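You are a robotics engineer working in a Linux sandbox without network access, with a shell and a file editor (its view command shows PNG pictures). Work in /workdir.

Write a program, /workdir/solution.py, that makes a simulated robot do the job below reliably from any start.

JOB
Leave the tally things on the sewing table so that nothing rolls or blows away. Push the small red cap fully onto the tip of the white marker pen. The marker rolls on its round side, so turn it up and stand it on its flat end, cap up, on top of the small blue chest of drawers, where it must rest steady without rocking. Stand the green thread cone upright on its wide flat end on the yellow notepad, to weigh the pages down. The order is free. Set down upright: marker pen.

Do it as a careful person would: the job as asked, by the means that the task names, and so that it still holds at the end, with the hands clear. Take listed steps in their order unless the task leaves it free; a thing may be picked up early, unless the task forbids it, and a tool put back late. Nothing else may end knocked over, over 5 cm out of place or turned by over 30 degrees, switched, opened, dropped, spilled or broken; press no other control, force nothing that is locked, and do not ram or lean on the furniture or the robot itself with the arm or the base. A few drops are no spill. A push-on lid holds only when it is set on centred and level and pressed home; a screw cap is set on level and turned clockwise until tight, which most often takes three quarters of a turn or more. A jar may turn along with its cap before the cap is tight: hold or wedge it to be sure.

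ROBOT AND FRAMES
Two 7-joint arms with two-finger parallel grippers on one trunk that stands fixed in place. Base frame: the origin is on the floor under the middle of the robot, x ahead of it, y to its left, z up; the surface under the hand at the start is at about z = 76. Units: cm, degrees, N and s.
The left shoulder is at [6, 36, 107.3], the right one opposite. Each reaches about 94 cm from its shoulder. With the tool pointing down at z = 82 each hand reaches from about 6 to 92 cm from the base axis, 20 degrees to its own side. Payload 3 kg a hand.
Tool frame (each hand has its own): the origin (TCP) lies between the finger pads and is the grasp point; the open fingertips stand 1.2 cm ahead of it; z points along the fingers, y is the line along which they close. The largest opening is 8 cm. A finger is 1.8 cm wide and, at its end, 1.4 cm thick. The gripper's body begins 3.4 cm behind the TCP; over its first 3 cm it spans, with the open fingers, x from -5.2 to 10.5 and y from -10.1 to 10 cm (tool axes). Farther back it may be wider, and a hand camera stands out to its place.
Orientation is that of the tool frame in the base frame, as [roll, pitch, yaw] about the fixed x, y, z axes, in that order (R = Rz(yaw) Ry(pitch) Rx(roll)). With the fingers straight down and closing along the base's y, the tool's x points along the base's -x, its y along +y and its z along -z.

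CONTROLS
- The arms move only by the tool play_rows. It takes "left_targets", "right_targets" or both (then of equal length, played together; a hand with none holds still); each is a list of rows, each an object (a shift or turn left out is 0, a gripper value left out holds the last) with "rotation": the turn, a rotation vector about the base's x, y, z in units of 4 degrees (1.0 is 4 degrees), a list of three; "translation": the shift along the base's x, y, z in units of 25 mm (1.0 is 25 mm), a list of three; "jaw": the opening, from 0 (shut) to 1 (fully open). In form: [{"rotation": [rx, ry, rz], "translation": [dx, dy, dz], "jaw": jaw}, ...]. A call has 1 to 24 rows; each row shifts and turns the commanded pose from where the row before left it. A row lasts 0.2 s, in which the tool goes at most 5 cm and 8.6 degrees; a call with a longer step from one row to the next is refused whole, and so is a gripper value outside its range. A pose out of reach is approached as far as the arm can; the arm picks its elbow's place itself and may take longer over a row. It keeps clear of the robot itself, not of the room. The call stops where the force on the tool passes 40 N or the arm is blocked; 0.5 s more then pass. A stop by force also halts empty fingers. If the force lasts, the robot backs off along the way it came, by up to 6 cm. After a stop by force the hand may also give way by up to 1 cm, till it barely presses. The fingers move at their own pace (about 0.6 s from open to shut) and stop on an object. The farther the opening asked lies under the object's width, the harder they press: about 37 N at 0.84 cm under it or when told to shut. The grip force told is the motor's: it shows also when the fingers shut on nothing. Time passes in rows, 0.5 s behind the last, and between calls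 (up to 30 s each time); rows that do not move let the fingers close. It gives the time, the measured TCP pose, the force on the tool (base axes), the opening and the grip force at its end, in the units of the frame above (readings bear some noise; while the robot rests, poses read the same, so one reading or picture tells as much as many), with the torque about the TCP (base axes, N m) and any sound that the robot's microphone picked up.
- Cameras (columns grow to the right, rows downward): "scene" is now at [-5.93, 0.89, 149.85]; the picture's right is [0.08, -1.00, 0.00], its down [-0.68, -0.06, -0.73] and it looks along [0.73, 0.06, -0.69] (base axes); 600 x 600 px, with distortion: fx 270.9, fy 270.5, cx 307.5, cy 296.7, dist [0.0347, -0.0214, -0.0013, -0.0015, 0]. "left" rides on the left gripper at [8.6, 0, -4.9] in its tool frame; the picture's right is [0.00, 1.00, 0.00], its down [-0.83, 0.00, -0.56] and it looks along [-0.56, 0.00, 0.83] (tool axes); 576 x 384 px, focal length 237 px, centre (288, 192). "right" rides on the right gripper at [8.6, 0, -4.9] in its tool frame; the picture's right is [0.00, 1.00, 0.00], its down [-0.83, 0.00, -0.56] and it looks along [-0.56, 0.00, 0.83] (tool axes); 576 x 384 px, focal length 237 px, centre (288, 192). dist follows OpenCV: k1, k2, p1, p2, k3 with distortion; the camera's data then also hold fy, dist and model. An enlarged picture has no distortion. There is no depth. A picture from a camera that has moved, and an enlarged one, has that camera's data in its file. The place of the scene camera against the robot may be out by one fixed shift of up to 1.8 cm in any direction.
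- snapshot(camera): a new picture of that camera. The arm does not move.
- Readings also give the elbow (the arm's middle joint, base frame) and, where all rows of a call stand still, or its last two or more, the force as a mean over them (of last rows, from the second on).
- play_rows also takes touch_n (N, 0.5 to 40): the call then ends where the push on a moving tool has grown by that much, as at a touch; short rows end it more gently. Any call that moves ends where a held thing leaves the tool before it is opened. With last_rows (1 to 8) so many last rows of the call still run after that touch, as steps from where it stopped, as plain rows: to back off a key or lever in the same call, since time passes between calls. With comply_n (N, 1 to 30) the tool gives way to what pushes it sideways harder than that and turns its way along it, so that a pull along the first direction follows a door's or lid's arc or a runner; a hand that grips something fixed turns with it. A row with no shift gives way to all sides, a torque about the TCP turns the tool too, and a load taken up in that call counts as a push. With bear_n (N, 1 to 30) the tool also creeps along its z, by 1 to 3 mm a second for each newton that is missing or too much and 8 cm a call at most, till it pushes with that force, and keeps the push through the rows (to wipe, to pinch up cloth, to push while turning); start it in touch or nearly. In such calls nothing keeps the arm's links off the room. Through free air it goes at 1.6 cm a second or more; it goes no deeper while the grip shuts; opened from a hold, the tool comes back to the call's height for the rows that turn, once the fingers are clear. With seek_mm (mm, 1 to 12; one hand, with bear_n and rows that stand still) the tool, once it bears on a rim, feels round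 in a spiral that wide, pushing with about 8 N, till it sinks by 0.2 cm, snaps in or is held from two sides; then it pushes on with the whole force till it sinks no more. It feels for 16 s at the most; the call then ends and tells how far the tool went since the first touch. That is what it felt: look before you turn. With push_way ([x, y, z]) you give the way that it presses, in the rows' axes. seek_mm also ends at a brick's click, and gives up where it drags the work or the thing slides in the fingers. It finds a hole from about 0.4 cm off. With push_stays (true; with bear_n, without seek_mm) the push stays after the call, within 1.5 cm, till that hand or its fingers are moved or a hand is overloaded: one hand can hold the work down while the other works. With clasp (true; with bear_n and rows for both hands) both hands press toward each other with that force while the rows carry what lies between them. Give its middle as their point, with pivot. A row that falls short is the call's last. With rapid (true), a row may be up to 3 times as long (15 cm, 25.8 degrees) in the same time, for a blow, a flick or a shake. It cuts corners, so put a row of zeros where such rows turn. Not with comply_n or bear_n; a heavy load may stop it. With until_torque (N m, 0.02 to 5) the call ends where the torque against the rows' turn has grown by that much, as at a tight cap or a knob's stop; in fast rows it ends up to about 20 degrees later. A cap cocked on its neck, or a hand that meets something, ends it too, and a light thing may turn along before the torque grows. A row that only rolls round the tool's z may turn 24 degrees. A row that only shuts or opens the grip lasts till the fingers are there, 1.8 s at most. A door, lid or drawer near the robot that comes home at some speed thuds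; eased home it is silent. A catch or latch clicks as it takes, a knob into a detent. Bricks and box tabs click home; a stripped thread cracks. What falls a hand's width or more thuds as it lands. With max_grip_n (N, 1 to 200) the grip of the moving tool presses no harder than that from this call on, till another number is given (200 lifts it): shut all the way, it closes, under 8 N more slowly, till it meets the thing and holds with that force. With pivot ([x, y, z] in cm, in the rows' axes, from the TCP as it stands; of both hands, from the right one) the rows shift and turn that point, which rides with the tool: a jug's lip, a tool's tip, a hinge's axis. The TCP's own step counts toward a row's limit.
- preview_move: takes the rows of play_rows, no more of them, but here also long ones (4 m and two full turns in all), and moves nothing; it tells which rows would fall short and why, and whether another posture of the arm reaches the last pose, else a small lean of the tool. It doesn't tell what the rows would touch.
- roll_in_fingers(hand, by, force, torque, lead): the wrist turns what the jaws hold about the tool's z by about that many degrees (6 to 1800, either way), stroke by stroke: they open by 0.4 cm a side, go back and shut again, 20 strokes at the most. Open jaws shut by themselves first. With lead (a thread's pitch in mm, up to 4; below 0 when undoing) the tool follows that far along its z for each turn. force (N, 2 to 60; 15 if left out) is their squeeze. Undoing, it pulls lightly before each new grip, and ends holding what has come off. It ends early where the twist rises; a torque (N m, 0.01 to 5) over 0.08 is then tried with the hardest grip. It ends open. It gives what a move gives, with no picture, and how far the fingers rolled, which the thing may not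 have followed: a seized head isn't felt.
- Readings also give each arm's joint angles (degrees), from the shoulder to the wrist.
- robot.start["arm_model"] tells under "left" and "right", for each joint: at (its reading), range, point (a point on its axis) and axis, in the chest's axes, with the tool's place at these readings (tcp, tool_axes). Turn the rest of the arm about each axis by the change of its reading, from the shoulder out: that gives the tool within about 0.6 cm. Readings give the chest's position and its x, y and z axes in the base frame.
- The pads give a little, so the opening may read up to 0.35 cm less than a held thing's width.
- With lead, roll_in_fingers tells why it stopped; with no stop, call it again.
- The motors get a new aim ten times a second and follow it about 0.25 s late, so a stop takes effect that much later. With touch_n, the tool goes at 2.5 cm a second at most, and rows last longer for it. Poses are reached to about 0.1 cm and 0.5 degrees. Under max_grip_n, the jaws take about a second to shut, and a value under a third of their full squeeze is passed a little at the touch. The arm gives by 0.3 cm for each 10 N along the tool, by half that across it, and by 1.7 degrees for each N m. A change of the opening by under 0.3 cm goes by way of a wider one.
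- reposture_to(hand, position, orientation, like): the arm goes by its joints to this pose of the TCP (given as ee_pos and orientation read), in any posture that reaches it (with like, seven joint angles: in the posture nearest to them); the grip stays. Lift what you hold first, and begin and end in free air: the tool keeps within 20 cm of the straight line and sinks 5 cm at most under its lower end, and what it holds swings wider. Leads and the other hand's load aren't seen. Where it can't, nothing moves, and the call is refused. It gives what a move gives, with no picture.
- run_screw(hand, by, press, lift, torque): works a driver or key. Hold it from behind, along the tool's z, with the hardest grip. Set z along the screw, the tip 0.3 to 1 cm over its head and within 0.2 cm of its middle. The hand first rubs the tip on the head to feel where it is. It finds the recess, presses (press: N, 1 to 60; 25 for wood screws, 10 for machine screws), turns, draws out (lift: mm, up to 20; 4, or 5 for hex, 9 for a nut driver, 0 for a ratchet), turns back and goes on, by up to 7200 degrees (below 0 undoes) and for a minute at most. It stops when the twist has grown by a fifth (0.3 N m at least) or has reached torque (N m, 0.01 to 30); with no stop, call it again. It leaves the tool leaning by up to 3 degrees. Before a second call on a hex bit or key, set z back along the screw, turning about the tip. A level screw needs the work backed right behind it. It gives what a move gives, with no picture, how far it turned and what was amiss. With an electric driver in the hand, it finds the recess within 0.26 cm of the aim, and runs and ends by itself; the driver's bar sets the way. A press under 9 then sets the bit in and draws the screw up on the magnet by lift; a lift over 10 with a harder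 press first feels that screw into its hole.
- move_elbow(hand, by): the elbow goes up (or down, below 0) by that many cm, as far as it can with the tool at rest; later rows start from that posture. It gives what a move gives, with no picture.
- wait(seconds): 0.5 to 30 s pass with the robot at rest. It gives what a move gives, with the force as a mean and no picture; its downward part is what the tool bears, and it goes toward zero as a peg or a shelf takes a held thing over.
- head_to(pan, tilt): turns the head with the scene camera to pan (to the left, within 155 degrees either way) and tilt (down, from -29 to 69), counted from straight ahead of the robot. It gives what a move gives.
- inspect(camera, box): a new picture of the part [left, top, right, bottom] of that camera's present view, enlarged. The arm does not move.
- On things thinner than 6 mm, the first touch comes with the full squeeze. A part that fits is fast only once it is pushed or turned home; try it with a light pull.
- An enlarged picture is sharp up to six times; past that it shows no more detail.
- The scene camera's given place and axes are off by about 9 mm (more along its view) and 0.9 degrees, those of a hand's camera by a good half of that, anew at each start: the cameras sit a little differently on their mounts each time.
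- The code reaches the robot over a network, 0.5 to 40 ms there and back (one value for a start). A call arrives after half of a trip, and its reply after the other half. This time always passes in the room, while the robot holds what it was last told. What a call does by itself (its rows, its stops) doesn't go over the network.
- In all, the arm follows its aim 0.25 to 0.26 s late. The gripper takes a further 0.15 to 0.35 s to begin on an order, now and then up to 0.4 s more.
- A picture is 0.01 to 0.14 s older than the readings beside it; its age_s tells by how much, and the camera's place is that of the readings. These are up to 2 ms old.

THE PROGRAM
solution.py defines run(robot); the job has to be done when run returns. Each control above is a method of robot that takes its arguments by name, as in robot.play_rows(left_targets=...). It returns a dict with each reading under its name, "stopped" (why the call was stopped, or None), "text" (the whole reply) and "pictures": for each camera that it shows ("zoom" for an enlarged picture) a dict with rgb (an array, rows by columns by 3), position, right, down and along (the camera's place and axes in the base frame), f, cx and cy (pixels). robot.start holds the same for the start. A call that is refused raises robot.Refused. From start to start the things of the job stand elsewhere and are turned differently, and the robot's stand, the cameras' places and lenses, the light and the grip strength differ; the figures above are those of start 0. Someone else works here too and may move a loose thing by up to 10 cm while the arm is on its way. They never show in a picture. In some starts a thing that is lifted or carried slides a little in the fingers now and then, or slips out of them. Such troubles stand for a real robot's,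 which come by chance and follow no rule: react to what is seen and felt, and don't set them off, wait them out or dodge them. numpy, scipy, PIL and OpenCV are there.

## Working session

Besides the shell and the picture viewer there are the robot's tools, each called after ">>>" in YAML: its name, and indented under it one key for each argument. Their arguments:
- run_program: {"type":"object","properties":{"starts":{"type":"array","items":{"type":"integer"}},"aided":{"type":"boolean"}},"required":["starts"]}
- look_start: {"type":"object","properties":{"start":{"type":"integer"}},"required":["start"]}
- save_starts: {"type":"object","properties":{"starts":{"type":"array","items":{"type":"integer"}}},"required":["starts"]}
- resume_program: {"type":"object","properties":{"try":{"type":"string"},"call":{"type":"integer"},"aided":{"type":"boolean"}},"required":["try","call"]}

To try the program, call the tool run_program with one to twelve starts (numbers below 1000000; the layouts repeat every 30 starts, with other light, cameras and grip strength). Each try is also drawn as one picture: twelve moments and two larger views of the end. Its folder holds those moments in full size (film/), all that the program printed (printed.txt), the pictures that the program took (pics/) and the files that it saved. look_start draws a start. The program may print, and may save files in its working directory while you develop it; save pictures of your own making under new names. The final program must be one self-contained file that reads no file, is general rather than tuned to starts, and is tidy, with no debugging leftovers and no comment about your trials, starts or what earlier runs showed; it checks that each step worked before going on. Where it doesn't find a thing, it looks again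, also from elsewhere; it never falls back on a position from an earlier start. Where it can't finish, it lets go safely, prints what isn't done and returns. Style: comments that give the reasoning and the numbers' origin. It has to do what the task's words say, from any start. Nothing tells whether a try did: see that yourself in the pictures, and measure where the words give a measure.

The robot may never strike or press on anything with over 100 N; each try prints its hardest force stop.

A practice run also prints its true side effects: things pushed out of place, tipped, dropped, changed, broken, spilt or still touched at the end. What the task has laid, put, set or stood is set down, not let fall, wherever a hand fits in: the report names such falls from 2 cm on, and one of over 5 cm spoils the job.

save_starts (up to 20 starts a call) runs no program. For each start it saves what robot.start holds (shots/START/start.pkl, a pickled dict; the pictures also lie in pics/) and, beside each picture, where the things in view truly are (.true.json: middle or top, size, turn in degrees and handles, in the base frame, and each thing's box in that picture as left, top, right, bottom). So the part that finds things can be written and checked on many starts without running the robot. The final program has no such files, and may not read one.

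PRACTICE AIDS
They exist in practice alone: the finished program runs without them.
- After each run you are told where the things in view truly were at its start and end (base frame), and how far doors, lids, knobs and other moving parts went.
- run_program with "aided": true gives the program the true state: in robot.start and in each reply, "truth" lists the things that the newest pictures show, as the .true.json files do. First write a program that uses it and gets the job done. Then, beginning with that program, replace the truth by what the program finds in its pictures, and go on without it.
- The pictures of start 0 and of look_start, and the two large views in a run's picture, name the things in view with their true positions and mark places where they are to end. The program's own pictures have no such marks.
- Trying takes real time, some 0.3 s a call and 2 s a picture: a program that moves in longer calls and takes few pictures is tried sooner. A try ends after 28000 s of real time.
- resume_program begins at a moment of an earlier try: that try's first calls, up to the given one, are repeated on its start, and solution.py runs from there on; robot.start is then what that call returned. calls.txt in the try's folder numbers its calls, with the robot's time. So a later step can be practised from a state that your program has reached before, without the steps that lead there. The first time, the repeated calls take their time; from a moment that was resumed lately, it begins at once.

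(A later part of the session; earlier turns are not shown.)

```bash
cd /workdir && ls && cat build.sh && wc -l src/* && cat src/a_head.py src/b_see.py
```

```text
ba.py
build.sh
cal.py
chs.py
data
exp_mouth.py
ikt.py
lib0.py
mont.py
over.py
pics
rp.py
runs
shots
show.py
solution.py
src
start0
stats.py
t1.py
t_arm.py
t_ov.py
t_plan.py
t_see.py
tab.py
tri.py
#!/bin/bash
cd /workdir
if [ "$1" = final ]; then cat src/a_head.py src/b_see.py src/c_move.py src/d_job.py > solution.py
else cat src/a_head.py src/b_see.py src/c_move.py src/d_job.py src/z_dev.py $1 > solution.py; fi
python3 -c "import ast;ast.parse(open('solution.py').read())"
  150 src/a_head.py
  307 src/b_see.py
  302 src/c_move.py
  519 src/d_job.py
    8 src/x_hand.py
   46 src/z_dev.py
 1332 total
"""Stand the green cone on the notepad, cap the marker and stand it on the chest of drawers.

The marker is first stood on the table, so that one hand can put the cap on from above and
press it home against the table. It is then lifted by its cap on to the chest.

Each round of work begins with a look and does whatever is still missing. A thing that was
moved or has slipped is therefore simply found and taken again.

Units are cm, degrees and N. A pose is a 4x4 matrix; a tool pose that the arm is sent to is a
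"stance" [x, y, z, heading, roll, tilt]. Shapes were measured in enlarged hand-camera pictures.
"""
from dataclasses import dataclass

import cv2
import numpy as np
from scipy.ndimage import map_coordinates
from scipy.optimize import minimize
from scipy.spatial.distance import cdist
from scipy.spatial.transform import Rotation

HANDS = ("left", "right")
UP = np.array([0.0, 0.0, 1.0])
TABLE_Z = 76.0
TABLE_HALF_WIDTH = 40.0
WORK_DEPTH = 62.0           # the loose things are sought this far in from the table's front edge


class Trouble(Exception):
    """A step did not work; the message says what was seen or felt."""


# ---------------------------------------------------------------------------------- geometry

def pose(at=(0, 0, 0), axes="Z", *angles):
    """The pose at a point, turned about its own axes in the order given."""
    matrix = np.eye(4)
    matrix[:3, 3] = at
    for axis, angle in zip(axes, np.radians(angles)):
        i, j = {"X": (1, 2), "Y": (2, 0), "Z": (0, 1)}[axis]
        turn = np.eye(4)
        turn[i, i] = turn[j, j] = np.cos(angle)
        turn[j, i], turn[i, j] = np.sin(angle), -np.sin(angle)
        matrix = matrix @ turn
    return matrix


def moved(matrix, points):
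    return np.asarray(points, float) @ matrix[:3, :3].T + matrix[:3, 3]


def local(matrix, points):
    return (np.asarray(points, float) - matrix[:3, 3]) @ matrix[:3, :3]


def heading_of(vector):
    return np.degrees(np.arctan2(vector[1], vector[0]))


def lathe(*profile):
    """Corner points of a convex round body from its (height, radius) profile."""
    angle = np.linspace(0, 2 * np.pi, 24, endpoint=False)
    return np.vstack([np.c_[r * np.cos(angle), r * np.sin(angle), np.full(24, z)] for z, r in profile])


def block(xs, ys, zs):
    return np.array([(x, y, z) for x in xs for y in ys for z in zs], float)


@dataclass(frozen=True)
class Prism:
    """An obstacle: a rectangle with rounded corners, drawn out along z. Covers box and cylinder."""
    centre: tuple
    half: tuple
    radius: float = 0.0

    def distance(self, points):
        beyond = np.abs(points - self.centre) - self.half
        flat = np.hypot(*np.moveaxis(np.maximum(beyond[..., :2], 0), -1, 0))
        flat += np.minimum(beyond[..., :2].max(-1), 0) - self.radius
        high = beyond[..., 2]
        return np.hypot(np.maximum(flat, 0), np.maximum(high, 0)) + np.minimum(np.maximum(flat, high), 0)

    def corners(self):
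        if self.radius:
            return lathe((-self.half[2], self.radius), (self.half[2], self.radius)) + self.centre
        return block(*[(-half, half) for half in self.half]) + self.centre


def post(x, y, low, high, radius):
    return Prism((x, y, (low + high) / 2), (0, 0, (high - low) / 2), radius)


def crate(xs, ys, zs):
    limits = np.array([xs, ys, zs], float)
    return Prism(tuple(limits.mean(1)), tuple(np.diff(limits)[:, 0] / 2))


# ------------------------------------------------------------------------------------ things

@dataclass(frozen=True, eq=False)
class Shape:
    """A kind of thing. Its origin is the middle of the face it stands on, z runs up its axis."""
    name: str
    colour: str
    coloured: list          # convex parts that show this colour
    plain: list             # its other convex parts
    prisms: list
    height: float
    lying: tuple = None     # on its side: height of the origin, and lean of the axis from upright
    spins: tuple = (0,)     # turns about its axis from which a fit is begun

    @property
    def middle(self):
        """The point of the axis in the middle of the coloured parts."""
        heights = self.coloured[0][:, 2]
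        return UP * (heights.min() + heights.max()) / 2


RADIUS = 0.9                # of both barrel and cap
BARREL_TOP = 8.75           # the cap's mouth comes to rest here when it is home
NECK_TOP = 11.25            # a cap that misses the neck stands on it at this height
CAP_HEIGHT = 4.7
BARREL = lathe((0, RADIUS), (BARREL_TOP, RADIUS))
CAP_PARTS = [lathe((0, RADIUS), (4.48, RADIUS), (CAP_HEIGHT, 0.74)),
             block((0.85, 1.25), (-0.17, 0.17), (0.8, 4.33))]       # the clip marks the cap's x

PEN = Shape("marker pen", "red",
            [lathe((BARREL_TOP, 0.55), (10.8, 0.55), (11.3, 0.3)), lathe((11.3, 0.18), (11.9, 0.18), (12.2, 0.02))],
            [BARREL], [post(0, 0, 0, 12.2, RADIUS)], 12.2, (RADIUS, 90))
CAP = Shape("cap", "red", CAP_PARTS, [], [post(0, 0, 0, CAP_HEIGHT, 1.1)], CAP_HEIGHT,
            (RADIUS, 90), (60, 180, 300))
CAPPED = Shape("capped marker", "red", [part + UP * BARREL_TOP for part in CAP_PARTS], [BARREL],
               [post(0, 0, 0, 13.45, 1.1)], BARREL_TOP + CAP_HEIGHT, (RADIUS, 90), (60, 180, 300))
CONE = Shape("green cone", "green", [lathe((0.5, 3.3), (10.3, 2.37), (10.7, 1.3))],
             [lathe((10.7, 1.2), (12, 1.2))], [post(0, 0, 0, 5, 3.4), post(0, 0, 5, 8, 2.9), post(0, 0, 8, 10.5, 2.5), post(0, 0, 0, 12, 1.2)], 12.0, (3.38, 95.5))
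PAD = Shape("notepad", "yellow", [block((-10.5, 10.5), (-13.7, 13.7), (0.4, 0.8))], [],
            [crate((-10.5, 10.5), (-13.7, 13.7), (0, 0.8))], 0.8, None, (0, 45, 90, 135))
CHEST = Shape("chest of drawers", "slate", [block((-8, 8), (-9, 9), (0, 12.2))], [],
              [crate((-8, 8), (-9, 9), (0, 12.2)), crate((-10.8, 10.8), (-4, 4), (0, 8.6))],  # with handles
              12.2, None, (0, 30, 60, 90, 120, 150))

# The fixed fittings, from the middle of the table's front edge (x inward, y to the left).
FITTINGS = [post(14.5, -4, 0, 53, 1.0),                             # pole of the thread stand
            crate((4, 26), (-5, -3), (49.5, 51.5)),                 # its cross arm
            post(7.5, -4, 0, 7.2, 5.0), post(7.5, -4, 0, 14.2, 0.6),   # empty plate and spindle
            post(21.5, -4, 0, 7.2, 5.0), post(21.5, -4, 0, 19.2, 3.4),  # plate with the red cone
            crate((35, 90), (13, 27), (0, 25)), crate((40, 52), (15, 24), (0, 31)),  # sewing machine
            crate((47, 68), (-7, 0), (0, 7))]                       # brush


# ------------------------------------------------------------------------------------ seeing

# The hand camera on the tool as built: columns are the picture's right, down and line of view.
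CAMERA_MOUNT = np.array([[0, -0.8265, -0.563, 8.6], [1, 0, 0, 0], [0, -0.563, 0.8265, -4.9], [0, 0, 0, 1]])
# Corners of the dark face that a finger pad turns to the camera; y counts from the gripping face.
PAD_FACE = np.array([[0.94, 0.89, 1.02], [0.7, 0.02, 1.18], [0.94, 0, -0.52], [1.0, 0.91, -0.55]])
FINGER_PARTS = [block((-1.0, 1.0), (-0.03, 1.45), (-1.0, 1.25)),
                np.vstack([block((-1.0, 1.05), (0, 1.5), (-0.6,)), block((-1.1, 1.1), (0.2, 3.0), (-3.6,))])]


def finger_points(points, opening):
    """The same points on both fingers, in the tool frame."""
    return [(points + (0, opening / 2, 0)) * (1, side, 1) for side in (1, -1)]


def calibrate_mount(picture, opening):
    """Find where a hand camera really sits (up to 1.3 cm off) from the two pads in its picture.

    Returns the mount and how well the pads' outlines were matched, from 0 to 1.
    """
    grey = np.log(cv2.GaussianBlur(picture["rgb"].astype(np.float32).mean(2), (0, 0), 0.8) + 8)
    slopes = [cv2.Sobel(grey, cv2.CV_32F, 1 - k, k) / 8 for k in (0, 1)]

    def pixels(seen):
        return seen[..., :2] / seen[..., 2:] * picture["f"] + (picture["cx"], picture["cy"])

    points, normals = [], []
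    for face in finger_points(PAD_FACE, opening):
        corners = pixels(local(CAMERA_MOUNT, face))
        for i in range(4):
            normal = (corners[i] - corners[i - 1])[::-1] * (1, -1)
            normal *= np.sign(normal @ (corners[i] - corners.mean(0))) / np.linalg.norm(normal)
            points.append(np.linspace(face[i - 1], face[i], 12)[1:-1])
            normals.append(np.tile(normal, (10, 1)))
    points, normals = local(CAMERA_MOUNT, np.vstack(points)), np.vstack(normals)

    def contrast(seen):
        # The face is darker than all around it; tanh keeps one strong edge from deciding alone.
        at = np.moveaxis(pixels(seen)[..., ::-1] - 0.5, -1, 0)
        rise = sum(map_coordinates(slopes[k], at, order=1) * normals[:, k] for k in (0, 1))
        return np.tanh(rise / 0.12).mean(-1)

    across = np.arange(-1.2, 1.21, 0.06)
    shifts = np.stack(np.meshgrid(across, across, np.arange(-1.68, 1.7, 0.12)), -1).reshape(-1, 3)
    first = np.r_[shifts[contrast(points - shifts[:, None]).argmax()], 0]
    simplex = first + np.vstack([np.zeros(4), np.diag([0.05, 0.05, 0.05, 0.5])])
    best = minimize(lambda x: -contrast(local(pose(x[:3], "Z", x[3]), points)), first, method="Nelder-Mead",
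                    options={"initial_simplex": simplex, "xatol": 2e-3, "fatol": 1e-4})
    return CAMERA_MOUNT @ pose(best.x[:3], "Z", best.x[3]), -best.fun


def white_gains(picture):
    """Gains that take out a camera's colour cast: most of what is bright here is grey or white."""
    pixels = picture["rgb"][::4, ::4].reshape(-1, 3).astype(np.float32)
    top, low = pixels.max(1), pixels.min(1)
    grey = pixels[(top < 245) & (low > 70) & (low > 0.7 * top)]
    return np.median(grey[:, 1:2] / grey, 0) if len(grey) > 50 else np.ones(3, np.float32)


class View:
    """A picture with its camera's pose, and the fingers and held thing that stand in its way."""

    def __init__(self, picture, camera, gains, in_hand=()):
        self.camera, self.in_hand = camera, list(in_hand)
        self.f, self.centre = picture["f"], np.array([picture["cx"], picture["cy"]])
        rgb = picture["rgb"]
        if picture.get("dist") is not None:
            lens = np.array([[self.f, 0, self.centre[0]], [0, self.f, self.centre[1]], [0, 0, 1]])
            rgb = cv2.undistort(rgb, lens, np.array(picture["dist"], float))
        self.image = cv2.GaussianBlur(rgb.astype(np.float32) * gains, (0, 0), 0.8).astype(np.float32)
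        self.size = np.array(rgb.shape[1::-1])
        self.masks = {}

    def project(self, points):
        seen = local(self.camera, points)
        return seen[..., :2] / np.maximum(seen[..., 2:], 0.5) * self.f + self.centre

    def depth(self, point):
        return local(self.camera, point)[..., 2]

    def hit(self, pixels, height):
        """Where the rays through pixels meet a level plane (far away, if they never do)."""
        flat = (np.asarray(pixels, float) - self.centre) / self.f
        rays = np.concatenate([flat, np.ones_like(flat[..., :1])], -1) @ self.camera[:3, :3].T
        return self.camera[:3, 3] + rays * (height - self.camera[2, 3]) / np.minimum(rays[..., 2:], -1e-3)

    def paint(self, parts):
        canvas = np.zeros(self.size[::-1], np.uint8)
        for part in parts:
            if self.depth(part).max() > 1:
                hull = cv2.convexHull(np.clip(self.project(part) - 0.5, -2e4, 2e4).astype(np.float32))
                cv2.fillConvexPoly(canvas, np.round(hull * 16).astype(np.int32), 1, shift=4)
        return canvas > 0

    def mask(self, colour):
        """Pixels of a colour. Shares of the brightness are used, so that shade does not matter."""
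        if colour not in self.masks:
            r, g, b = np.moveaxis(self.image, -1, 0)
            if colour == "red":
                strength = r - np.maximum(g, b)
                gate = strength > np.maximum(0.25 * r, 12)
            elif colour == "green":
                strength = g - np.maximum(r, b)
                gate = strength > np.maximum(0.15 * g, 6)
            elif colour == "yellow":
                strength = np.minimum(r, g) - b
                gate = (strength > 0.14 * g) & (g > 0.88 * r) & (g > 70)
            else:   # slate: its green lies half way from red to blue, that of the blue crate near red
                strength = b - r
                gate = (strength > 8 + 0.035 * b) & (g - r > 0.3 * strength) & (g - r < 0.75 * strength)
            # A blurred edge lies where the colour has fallen to half of what it is just inside.
            inside = cv2.dilate(np.where(gate, strength, 0), np.ones((5, 5)))
            self.masks[colour] = (inside > 0) & (strength > 0.5 * inside)
        return self.masks[colour]

    def outside(self, parts, pixels):
        """Signed distance in pixels from the joint outline of convex parts."""
        distances = []
        for part in parts:
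            hull = cv2.convexHull(self.project(part).astype(np.float32))[:, 0].astype(float)
            normals = (np.roll(hull, -1, 0) - hull)[:, ::-1] * (1, -1)
            normals /= np.maximum(np.linalg.norm(normals, axis=1, keepdims=True), 1e-9)
            distances.append((pixels @ normals.T - (normals * hull).sum(1)).max(1))
        return np.min(distances, 0)


def outline(mask, hidden):
    """Points on the edge of a mask, leaving out those where something hides it."""
    free = cv2.dilate(hidden.astype(np.uint8), np.ones((5, 5))) == 0
    rows, columns = np.nonzero((mask[1:] != mask[:-1]) & free[1:])
    level = np.c_[columns + 0.5, rows + 1.0]
    rows, columns = np.nonzero((mask[:, 1:] != mask[:, :-1]) & free[:, 1:])
    return np.vstack([level, np.c_[columns + 1.0, rows + 0.5]])


def fit(view, parts, points, pose_of, first, spread):
    """Move a model until its outline runs through the points; returns its parameters.

    pose_of turns parameters into a pose, and spread is how far each is expected from first.
    The tolerance narrows from round to round, so that edges of other things drop out. Points
    inside the outline count less, as glare and unknown things in front make such edges.
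    """
    def distances(x):
        matrix = pose_of(x)
        return view.outside([moved(matrix, part) for part in parts], points)

    x, spread = np.array(first, float), np.array(spread, float)
    width = np.ptp(view.project(moved(pose_of(x), np.vstack(parts))), axis=0).min()
    points = points[::len(points) // 200 + 1]
    for tolerance in np.geomspace(max(0.5 * width, 3), max(0.015 * width, 1.5), 12):
        now = distances(x)
        slopes = np.array([distances(x + step) - now for step in np.diag(spread * 0.004)]).T / 0.004
        # Neighbouring points err together, so all of them count as some 60 separate ones.
        weights = np.where(now < 0, 0.6, 1) / (1 + (now / tolerance) ** 2) ** 2 * 60 / len(points) / tolerance ** 2
        stiffness = slopes.T @ (weights[:, None] * slopes) + np.eye(len(x))
        x -= spread * np.linalg.solve(stiffness, slopes.T @ (weights * now) + (x - first) / spread)
    return x


def self_hidden(view, shape, matrix):
    """The part of a view in which a thing's plain parts stand in front of its coloured ones."""
    camera, heights = local(matrix, view.camera[:3, 3])[2], shape.coloured[0][:, 2]
    return view.paint([moved(matrix, part) for part in shape.plain
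                       if (camera < heights.min() if part[:, 2].mean() < heights.min() else camera > heights.max())])


def misfit(view, shape, matrix, hidden):
    """Share of a thing's area, at this pose, on which picture and model disagree; None if unseen."""
    parts = [moved(matrix, part) for part in shape.coloured]
    if view.depth(parts[0]).min() < 1:
        return None
    hidden = hidden | self_hidden(view, shape, matrix)
    model, mask = view.paint(parts) & ~hidden, view.mask(shape.colour) & ~hidden
    share = model.sum() / cv2.contourArea(cv2.convexHull(view.project(parts[0]).astype(np.float32)))
    if share < 0.3 or model.sum() < 8:
        return None
    labels = cv2.connectedComponents(mask.astype(np.uint8))[1]
    spill = (np.isin(labels, np.unique(labels[model & mask])) & ~model).sum()
    # The chest's grey drawer fronts and the glare on it leave holes in its colour.
    gaps = (model & ~mask).sum() * (0.5 if shape is CHEST else 1)
    # What is half hidden is easier to match wrongly.
    return (spill + gaps) / model.sum() + 0.2 * max(1 - share, 0)


def find_table(views):
    """The pose of the middle of the table's front edge, from its bright rim against the floor."""
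    points, inward, weights = [], [], []
    for view in views:
        grey = cv2.GaussianBlur(view.image.min(2), (0, 0), 1.0)
        level = (np.log(grey + 10) * 45).astype(np.uint8)
        rows, columns = np.nonzero(cv2.Canny(level, 40, 70) & (cv2.dilate(grey, np.ones((7, 7))) > 95))
        along = np.c_[cv2.Sobel(grey, cv2.CV_32F, 0, 1)[rows, columns], -cv2.Sobel(grey, cv2.CV_32F, 1, 0)[rows, columns]]
        pixels = np.c_[columns, rows] + 0.5
        at = view.hit(pixels, TABLE_Z)[:, :2]
        along = view.hit(pixels + along / (np.hypot(*along.T)[:, None] + 1e-6), TABLE_Z)[:, :2] - at
        near = np.hypot(*at.T) < 140
        points.append(at[near])
        inward.append((along[:, ::-1] * (1, -1) / (np.hypot(*along.T)[:, None] + 1e-9))[near])
        # The scene camera's place is known three times worse than that of a hand's.
        weights.append(np.full(near.sum(), 1.0 if view.in_hand else 0.3))
    points, inward, weights = np.vstack(points), np.vstack(inward), np.concatenate(weights)

    def vote(offsets, chosen, low, high):
        edges = np.arange(low, high, 0.5)
        votes = np.convolve(np.histogram(offsets[chosen], edges, weights=weights[chosen])[0], [1, 2, 2, 2, 1], "same") / 2
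        return votes.max(), edges[votes.argmax()] + 0.25

    results = []
    for yaw in np.arange(-120, 120, 0.5):
        axes = pose((0, 0, 0), "Z", yaw)[:2, :2]
        (x, y), (to_x, to_y) = (points @ axes).T, (inward @ axes).T
        front_votes, front = vote(x, to_x > 0.97, 25, 85)
        side_votes, middle = vote(y + np.sign(to_y) * TABLE_HALF_WIDTH, (np.abs(to_y) > 0.97) & (x > front), -30, 30)
        results.append((np.sqrt(front_votes * side_votes), yaw, front, middle))
    votes, yaw, front, middle = max(results)
    # Both a front and a side edge must have shown over some 40 pixels.
    return pose((0, 0, TABLE_Z), "Z", yaw) @ pose((front, middle, 0)) if votes > 40 else None


def stands(matrix):
    return matrix[2, 2] > 0.9


class Scene:
    """What is known of the table and of where the loose things are."""

    def __init__(self, table):
        self.table = table
        self.things = {}

    def on_table(self, point, margin=0.0):
        x, y, _ = local(self.table, point)
        return margin < x < WORK_DEPTH and abs(y) < TABLE_HALF_WIDTH - margin

    def over(self, base, point, margin=0.0):
        """Whether a point lies over the chest or the pad, that far in from its edge."""
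        return base in self.things and bool(
            (np.abs(local(self.things[base], point)[:2]) < np.array(base.prisms[0].half[:2]) - margin).all())

    def floor(self, point):
        """Height of the surface that something at this point rests on."""
        bases = [base for base in (CHEST, PAD) if self.over(base, point) and point[2] > TABLE_Z + base.height - 0.5]
        return TABLE_Z + (bases[0].height if bases else 0)

    def obstacles(self, skip=()):
        return [(self.table, FITTINGS)] + [(matrix, shape.prisms) for shape, matrix in self.things.items()
                                           if shape is not PAD and shape not in skip]

    def hidden(self, view, shape, point):
        """The part of a view in which something known may stand in front of a thing at this point."""
        solids = [moved(self.table, prism.corners()) for prism in FITTINGS]
        for other, matrix in self.things.items():
            if other not in (shape, PAD) and not self.over(other, point):
                solids += [moved(matrix, part) for part in other.coloured + other.plain]
        eye = view.camera[:3, 3]
        nearer = [solid for solid in solids
                  if shape is PAD or np.hypot(*(solid.mean(0) - eye)[:2]) < np.hypot(*(point - eye)[:2])]
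        return view.paint(view.in_hand + nearer)

    def agreement(self, view, shape):
        """The misfit of a thing at the place where it is thought to be."""
        matrix = self.things[shape]
        return misfit(view, shape, matrix, self.hidden(view, shape, moved(matrix, shape.middle)))

    def patches(self, view, shape):
        """Where patches of the right colour and size lie, as (point, height of the surface under it)."""
        mask = view.mask(shape.colour) & ~view.paint(view.in_hand)
        _, _, stats, centres = cv2.connectedComponentsWithStats(mask.astype(np.uint8))
        size = np.ptp(shape.coloured[0], axis=0)
        broadside = size.prod() / size.min()
        rises = [shape.middle[2]] + ([shape.lying[0]] if shape.lying else [])
        found = []
        for area, centre in zip(stats[1:, cv2.CC_STAT_AREA], centres[1:] + 0.5):
            for floor in (TABLE_Z, TABLE_Z + PAD.height, TABLE_Z + CHEST.height) if shape.lying else (TABLE_Z,):
                points = [view.hit(centre, floor + rise) for rise in rises]
                # Seen end on or half hidden it is much smaller, and the chest shows up to three faces.
                points = [point for point in points if self.on_table(point, -3)
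                          and (not shape.lying or self.floor(point) == floor)
                          and area >= 8 and 0.12 < area * (view.depth(point) / view.f) ** 2 / broadside < 2.5]
                found += [(point, floor) for point in points[:1]]
        return found

    def match(self, view, shape, point, floor):
        """The best (misfit, pose) for a thing that rests on the floor given and shows at this point."""
        hidden = self.hidden(view, shape, point)
        reach = 1.3 * np.ptp(shape.coloured[0], axis=0).max() * view.f / view.depth(point)
        points = outline(view.mask(shape.colour), hidden)
        points = points[np.linalg.norm(points - view.project(point), axis=1) < reach]
        rests = [((0, 0), 0)] + [(shape.lying, heading) for heading in range(0, 360, 60) if shape.lying]
        results = [(np.inf, None)]
        for (rise, lean), heading in rests if len(points) >= 10 else ():
            height = floor + rise + shape.middle[2] * np.cos(np.radians(lean))
            at = view.hit(view.project(point), height)

            def pose_of(x):
                return pose((x[0], x[1], height), "ZYZ", x[2], lean, x[3]) @ pose(-shape.middle)

            for spin in shape.spins if height < view.camera[2, 3] - 1 else ():
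                matrix = pose_of(fit(view, shape.coloured, points, pose_of, (*at[:2], heading, spin),
                                     (5, 5, 40 if lean else 1e-3, 40)))
                error = misfit(view, shape, matrix, hidden)
                if error is not None and self.on_table(moved(matrix, shape.middle), -3):
                    # From afar a thing can look the same lying and standing; standing is the safer guess.
                    results.append((error + bool(lean) * 0.002 * view.depth(at), matrix))
        return min(results, key=lambda result: result[0])
```

```bash
cd /workdir && cat src/c_move.py
```

```text
# ------------------------------------------------------------------------------------ moving

def tool_pose(stance):
    """At heading 0 and tilt 0 the fingers point down and the camera is on the robot's side.

    A positive tilt raises the camera. The heading is not wrapped: it follows the last joint.
    """
    return pose(stance[:3], "ZXY", stance[3], stance[4], stance[5] + 180)


def tool_turns(stances):
    angles = stances[..., 3:].reshape(-1, 3) + (0, 0, 180)
    return Rotation.from_euler("ZXY", angles, degrees=True).as_matrix().reshape(stances.shape[:-1] + (3, 3))


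def stance_of(matrix, near):
    heading, roll, tilt = Rotation.from_matrix(matrix[:3, :3] * (-1, 1, -1)).as_euler("ZXY", degrees=True)
    return np.r_[matrix[:3, 3], near + (heading - near + 180) % 360 - 180, roll, tilt]


def shifted(stances, shift):
    return stances + np.concatenate([shift, np.zeros_like(shift)], -1)


def drawn_back(stances, distance):
    return shifted(stances, -distance * tool_turns(stances)[..., 2])


def upright(hold, foot, heading):
    """The stance at which a thing, at the pose hold in the tool, stands upright on the point foot."""
    x, y, z = hold[:3, 2] * (-1, 1, -1)
    stance = np.array([0, 0, 0, heading, np.degrees(np.arcsin(y)), np.degrees(np.arctan2(-x, z))])
    return shifted(stance, foot - moved(tool_pose(stance), hold[:3, 3]))


def subdivide(paths, cm, degrees):
    """Paths (..., waypoint, 6) in steps no longer than given, without their first points."""
    pieces = []
    for start, end in zip(np.moveaxis(paths, -2, 0)[:-1], np.moveaxis(paths, -2, 0)[1:]):
        change = end - start
        longest = max(np.linalg.norm(change[..., :3], axis=-1).max() / cm,
                      np.linalg.norm(change[..., 3:], axis=-1).max() / degrees)
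        count = int(np.ceil(longest - 1e-6))
        pieces += [start + change * (i + 1) / count for i in range(count)]
    return np.stack(pieces or [paths[..., -1, :]], -2)


# Balls (x, y, z, radius) that fill out the hand in the tool frame, as the other hand's camera shows it.
HAND_BALLS = np.array(
    [(0, y, -5.9, 2.5) for y in np.linspace(-7.8, 7.8, 9)]                  # the slim, wide body
    + [(x, y, -4.7, 1.3) for x in (-0.9, 0.9) for y in (-8.9, 8.9)]
    + [(-3.7, 0, -6, 2.0), (-3.7, 0, -7.5, 2.0)]                            # a block on its back
    + [(9.2, 0, -6, 2.0), (6.8, 0, -7.5, 1.2), (4.5, 0, -8.5, 1.2)]         # the camera on its stalk
    + [(0, y, -8.5, 3.0) for y in np.linspace(-7.4, 7.4, 6)]
    + [(0, y, -13, 3.4) for y in (-6.6, 6.6)]                               # knob and cable
    + [(0, 0, z, 5.3) for z in (-14, -18, -22, -26)])                       # the wrist
FINGER_BALLS = np.array([(0, 0.7, 0.3, 1.0), (0, 0.9, -1.2, 1.1), (0, 1.5, -2.8, 1.5)])
# Balls on the forearm: how far back from the wrist, how far toward its side plate, radius.
FOREARM_BALLS = np.array([(0, 0, 6), (0, 8, 5), (6, 8, 4.5), (12, 7.5, 4.5), (19, 4, 5.5), (26, 0, 6.3),
                          (32, 0, 6.5), (39, 0, 7.5)])


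class Chain:
    """One arm's joints, worked out for many postures at once."""

    def __init__(self, model, chest, plate_side):
        self.points, self.axes = moved(chest, model["point"]), np.array(model["axis"]) @ chest[:3, :3].T
        self.tcp, self.tool = moved(chest, model["tcp"]), chest[:3, :3] @ np.array(model["tool_axes"]).T
        self.at, self.limits, self.plate_side = np.array(model["at"]), np.array(model["range"]), plate_side

    def forward(self, joints):
        """The tool's place and axes, and a point and the axis of each joint."""
        turn, shift, points, axes = np.eye(3)[None], np.zeros((len(joints), 3)), [], []
        for point, axis, angle in zip(self.points, self.axes, np.radians(joints - self.at).T[..., None, None]):
            cross = np.cross(np.eye(3), axis)
            points.append(turn @ point + shift)
            turn = turn @ (np.eye(3) + np.sin(angle) * cross + (1 - np.cos(angle)) * cross @ cross)
            axes.append(turn @ axis)
            shift = points[-1] - turn @ point
        return turn @ self.tcp + shift, turn @ self.tool, np.stack(points, 1), np.stack(axes, 1)

    def forearm(self, points, axes):
        back = axes[:, 4] * np.sign(((points[:, 3] - points[:, 4]) * axes[:, 4]).sum(1, keepdims=True))
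        return (points[:, None, 4] + back[:, None] * FOREARM_BALLS[:, :1]
                + self.plate_side * axes[:, None, 5] * FOREARM_BALLS[:, 1:2])

    def follow(self, joints, steps):
        """Joint angles, miss in cm and forearm balls at each step of paths (path, step, 6).

        Like the robot, this takes the least joint motion that does each step.
        """
        angles, misses, forearms = [], [], []
        for place, turn in zip(np.moveaxis(steps[..., :3], 1, 0), np.moveaxis(tool_turns(steps), 1, 0)):
            for last in (False, False, False, True):
                tcp, tool, points, axes = self.forward(joints)
                # 30 cm of shift weigh as much as a radian of turn.
                error = np.c_[(place - tcp) / 30, np.cross(tool, turn, axis=1).sum(2) / 2]
                if not last:
                    rates = np.concatenate([np.cross(axes, tcp[:, None] - points) / 30, axes], 2)
                    pull = np.linalg.solve(rates.transpose(0, 2, 1) @ rates + 1e-3 * np.eye(6), error[..., None])
                    joints = joints + np.degrees(rates @ pull)[..., 0]
            angles.append(joints)
            misses.append(30 * np.linalg.norm(error, axis=1))
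            forearms.append(self.forearm(points, axes))
        return np.stack(angles, 1), np.stack(misses, 1), np.stack(forearms, 1)


class Link:
    """The robot, with its latest readings."""

    def __init__(self, robot):
        self.robot, self.readings = robot, dict(robot.start)

    def call(self, name, **arguments):
        try:
            reply = getattr(self.robot, name)(**arguments)
        except self.robot.Refused as refusal:
            raise Trouble(f"the robot refused {name}: {refusal}") from None
        self.readings.update(reply)
        return reply


class Arm:
    """One arm with its gripper and camera."""

    LEAST_ROOM = 0.4        # cm; things are placed to about 0.3 cm
    LEAST_MARGIN = 5.0      # degrees; at a joint's limit the robot swings its elbow far out

    def __init__(self, name, link):
        self.name, self.link = name, link
        start = link.readings
        chest = np.eye(4)
        chest[:3] = np.c_[np.transpose(start["chest axes"]), start["chest position"]]
        self.chain = Chain(start["arm_model"][name], chest, -1 if name == "left" else 1)
        self.aim = stance_of(self.pose, 0)
        self.gains = white_gains(start["pictures"][name])
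        self.mount, self.mount_quality = calibrate_mount(start["pictures"][name], self.opening)
        self.load = self.hold = None    # the shape that is held, and its pose in the tool frame
        self.scene = self.other = None

    def reading(self, key):
        return np.array(self.link.readings[f"{self.name}_{key}"], float)

    @property
    def pose(self):
        return pose(self.reading("ee_pos"), "ZYX", *self.reading("orientation")[::-1])

    @property
    def stance(self):
        return stance_of(self.pose, self.aim[3])

    @property
    def opening(self):
        return float(self.reading("opening"))

    # Pictures

    def view_of(self, picture, with_load=True):
        parts = [finger for part in FINGER_PARTS for finger in finger_points(part, self.opening)]
        if self.load and with_load:
            parts += [moved(self.hold, part) for part in self.load.coloured + self.load.plain]
        return View(picture, self.pose @ self.mount, self.gains, [moved(self.pose, part) for part in parts])

    def snapshot(self):
        return self.link.call("snapshot", camera=self.name)["pictures"][self.name]

    def close_up(self, points):
        """An enlarged picture that takes in these points."""
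        lens = self.link.robot.start["pictures"][self.name]
        size = np.array(lens["rgb"].shape[1::-1])
        seen = local(self.pose @ self.mount, points)
        pixels = np.clip(seen[:, :2] / np.maximum(seen[:, 2:], 1) * lens["f"] + (lens["cx"], lens["cy"]), 0, size)
        # A box of the picture's own proportions; past six times an enlargement shows no more.
        box = np.floor(size * np.clip((np.ptp(pixels, axis=0) / size).max(), 1 / 6, 1))
        corner = np.clip(np.round((pixels.min(0) + pixels.max(0) - box) / 2), 0, size - box)
        reply = self.link.call("inspect", camera=self.name, box=[int(edge) for edge in (*corner, *(corner + box))])
        return reply["pictures"]["zoom"]

    # Planning

    def balls(self):
        """Middles and radii of the balls that fill out this arm as it stands."""
        _, _, points, axes = self.chain.forward(self.reading("joint angles")[None])
        return (np.vstack([moved(self.pose, HAND_BALLS[:, :3]), self.chain.forearm(points, axes)[0]]),
                np.r_[HAND_BALLS[:, 3], FOREARM_BALLS[:, 2]])

    def room(self, centres, radii, obstacles, floor):
        """The least gap between balls (..., ball, 3) and the obstacles, the floor and the other arm."""
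        gaps = centres[..., 2] - floor
        for matrix, prisms in obstacles:
            inside = local(matrix, centres)
            for prism in prisms:
                gaps = np.minimum(gaps, prism.distance(inside))
        # The robot keeps its arms a few cm apart, and would leave the path to do so.
        others, other_radii = self.other.balls()
        apart = cdist(centres.reshape(-1, 3), others) - other_radii - 4
        return (np.minimum(gaps, apart.min(1).reshape(gaps.shape)) - radii).min(-1)

    def cost(self, paths, joints, opening, obstacles, load=None, floor=None, ends_only=False):
        """What speaks against each path (path, waypoint, 6), and the joint angles at its end.

        The cost is infinite where a path is out of reach or blocked. load is a held (shape, hold).
        With a floor given the hand is at work there, and only the fingers may come down to it.
        ends_only is for looking ahead, where the way between two stances is chosen later.
        """
        steps = subdivide(paths, *((8, 18) if ends_only else (2, 8)))
        checked = slice(-1, None) if ends_only else slice(None)
        tips = np.vstack(finger_points(FINGER_BALLS[:, :3], opening))
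        tip_radii = np.tile(FINGER_BALLS[:, 3], 2)
        if load:
            shape, hold = load
            radius = shape.prisms[0].radius
            axis = np.outer(np.linspace(radius, shape.height - radius, 7), UP)
            tips, tip_radii = np.vstack([tips, moved(hold, axis)]), np.r_[tip_radii, np.full(7, radius)]
        turns, places = np.swapaxes(tool_turns(steps[:, checked]), -1, -2), steps[:, checked, None, :3]
        room = np.minimum(self.room(HAND_BALLS[:, :3] @ turns + places, HAND_BALLS[:, 3], obstacles, floor or TABLE_Z),
                          self.room(tips @ turns + places, tip_radii, obstacles, 0 if floor else TABLE_Z))
        costs, joints = np.full(len(paths), np.inf), np.broadcast_to(joints, (len(paths), 7)).copy()
        free = np.flatnonzero(room.min(1) > self.LEAST_ROOM)
        if len(free):
            angles, misses, forearms = self.chain.follow(joints[free], steps[free])
            room = np.minimum(room[free], self.room(forearms[:, checked], FOREARM_BALLS[:, 2], obstacles, TABLE_Z))
            margin = np.minimum(angles - self.chain.limits[:, 0], self.chain.limits[:, 1] - angles).min(2)
            # The arm loses a way to move when it is stretched (elbow under 27 degrees) or the wrist is straight.
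            margin = np.minimum(margin, angles[..., 3] - 27)
            straight = np.exp(-(angles[..., 5] / 10) ** 2)
            crowding = 30 * np.exp(-np.abs(room) / 1.2) + (30 * np.exp(-np.abs(margin) / 8) + 6 * straight)[:, checked]
            swing = np.abs(np.diff(angles, axis=1, prepend=joints[free, None])).max(2).sum(1)
            allowed = (room.min(1) > self.LEAST_ROOM) & (margin.min(1) > self.LEAST_MARGIN) & (misses.max(1) < 0.5)
            costs[free] = np.where(allowed, crowding.max(1) + crowding.mean(1) + swing / 40, np.inf)
            joints[free] = angles[:, -1]
        return costs, joints

    def route(self, goal, opening):
        """The best way to a stance: straight, or up, across (perhaps nearer the robot) and down."""
        start = self.aim
        paths = [np.linspace(start, goal, 5)]
        for rise in (0, 4, 9, 15, 23):
            up, down = start.copy(), goal.copy()
            up[2] = down[2] = max(start[2], goal[2]) + rise
            for inward in (0, 12, 24):
                for turned in (0.5, 0, 1):
                    between = shifted((up + down) / 2, -inward * self.scene.table[:3, 0])
                    between[3:] = up[3:] + turned * (down - up)[3:]
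                    paths.append([start, up, between, down, goal])
        paths = np.array(paths)
        load = self.load and (self.load, self.hold)
        costs = np.linalg.norm(np.diff(paths[..., :3], axis=1), axis=2).sum(1) / 12
        if load:    # a thing that slips should have a short fall, and the table under it
            costs += paths[..., 2].max(1) / 3 + [8 * (not self.scene.on_table(path[2, :3], 4)) for path in paths]
        # The short ways are tried first, as one of them mostly does.
        for batch in np.array_split(np.argsort(costs), [4, 16]):
            against = self.cost(paths[batch], self.reading("joint angles"), opening, self.scene.obstacles(), load)[0]
            if np.isfinite(against).any():
                return paths[batch[np.argmin(against + costs[batch])]][1:]
        return None

    # Moving

    def play(self, stances, opening=None, cm=3.0, degrees=7.0, **options):
        """Go through stances on straight lines; returns why the robot stopped early, or None."""
        steps = subdivide(np.vstack([self.aim, stances]), cm, degrees)
        turns = Rotation.from_matrix(tool_turns(np.vstack([self.aim, steps])))
        # Rows count shifts in 2.5 cm and turns in 4 degrees, and the jaw in its full 8 cm.
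        rows = [{"translation": (shift / 2.5).tolist(), "rotation": (turn / 4).tolist()} for shift, turn in
                zip(np.diff(steps[:, :3], axis=0, prepend=self.aim[None, :3]),
                    (turns[1:] * turns[:-1].inv()).as_rotvec(degrees=True))]
        if opening is not None:
            rows[0]["jaw"] = opening / 8
        for first in range(0, len(rows), 24):
            reply = self.link.call("play_rows", **{self.name + "_targets": rows[first:first + 24]}, **options)
            self.aim = steps[:first + 24][-1]
            off = self.stance - self.aim
            # The robot counts on from its aim, but from where it is after a stop or a miss.
            if reply["stopped"] or np.linalg.norm(off[:3]) > 0.3 or np.linalg.norm(off[3:]) > 1.2:
                self.aim = self.stance
            if reply["stopped"]:
                return reply["stopped"]
            if np.linalg.norm(off[:3]) > 1.5 or np.linalg.norm(off[3:]) > 5:
                raise Trouble(f"the {self.name} hand fell short by {np.linalg.norm(off[:3]):.1f} cm")
        return None

    def go(self, stances, opening=None, **options):
        """Like play, for a move on which nothing should be met."""
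        stopped = self.play(stances, opening, **options)
        if stopped:
            raise Trouble(f"the {self.name} hand was stopped: {stopped}")

    def travel(self, goals, opening=None):
        """Go to the first of the goals to which there is a free way, and return its index."""
        for index, goal in enumerate(goals):
            path = self.route(goal, max(self.opening, opening or 0))
            if path is not None:
                self.go(path, opening)
                return index
        raise Trouble(f"there is no free way for the {self.name} hand")

    def grip(self, opening, **options):
        """Open or shut the fingers; the further rows give them time to get there."""
        self.link.call("play_rows", **{self.name + "_targets": [{"jaw": opening / 8}, {}, {}]}, **options)
```

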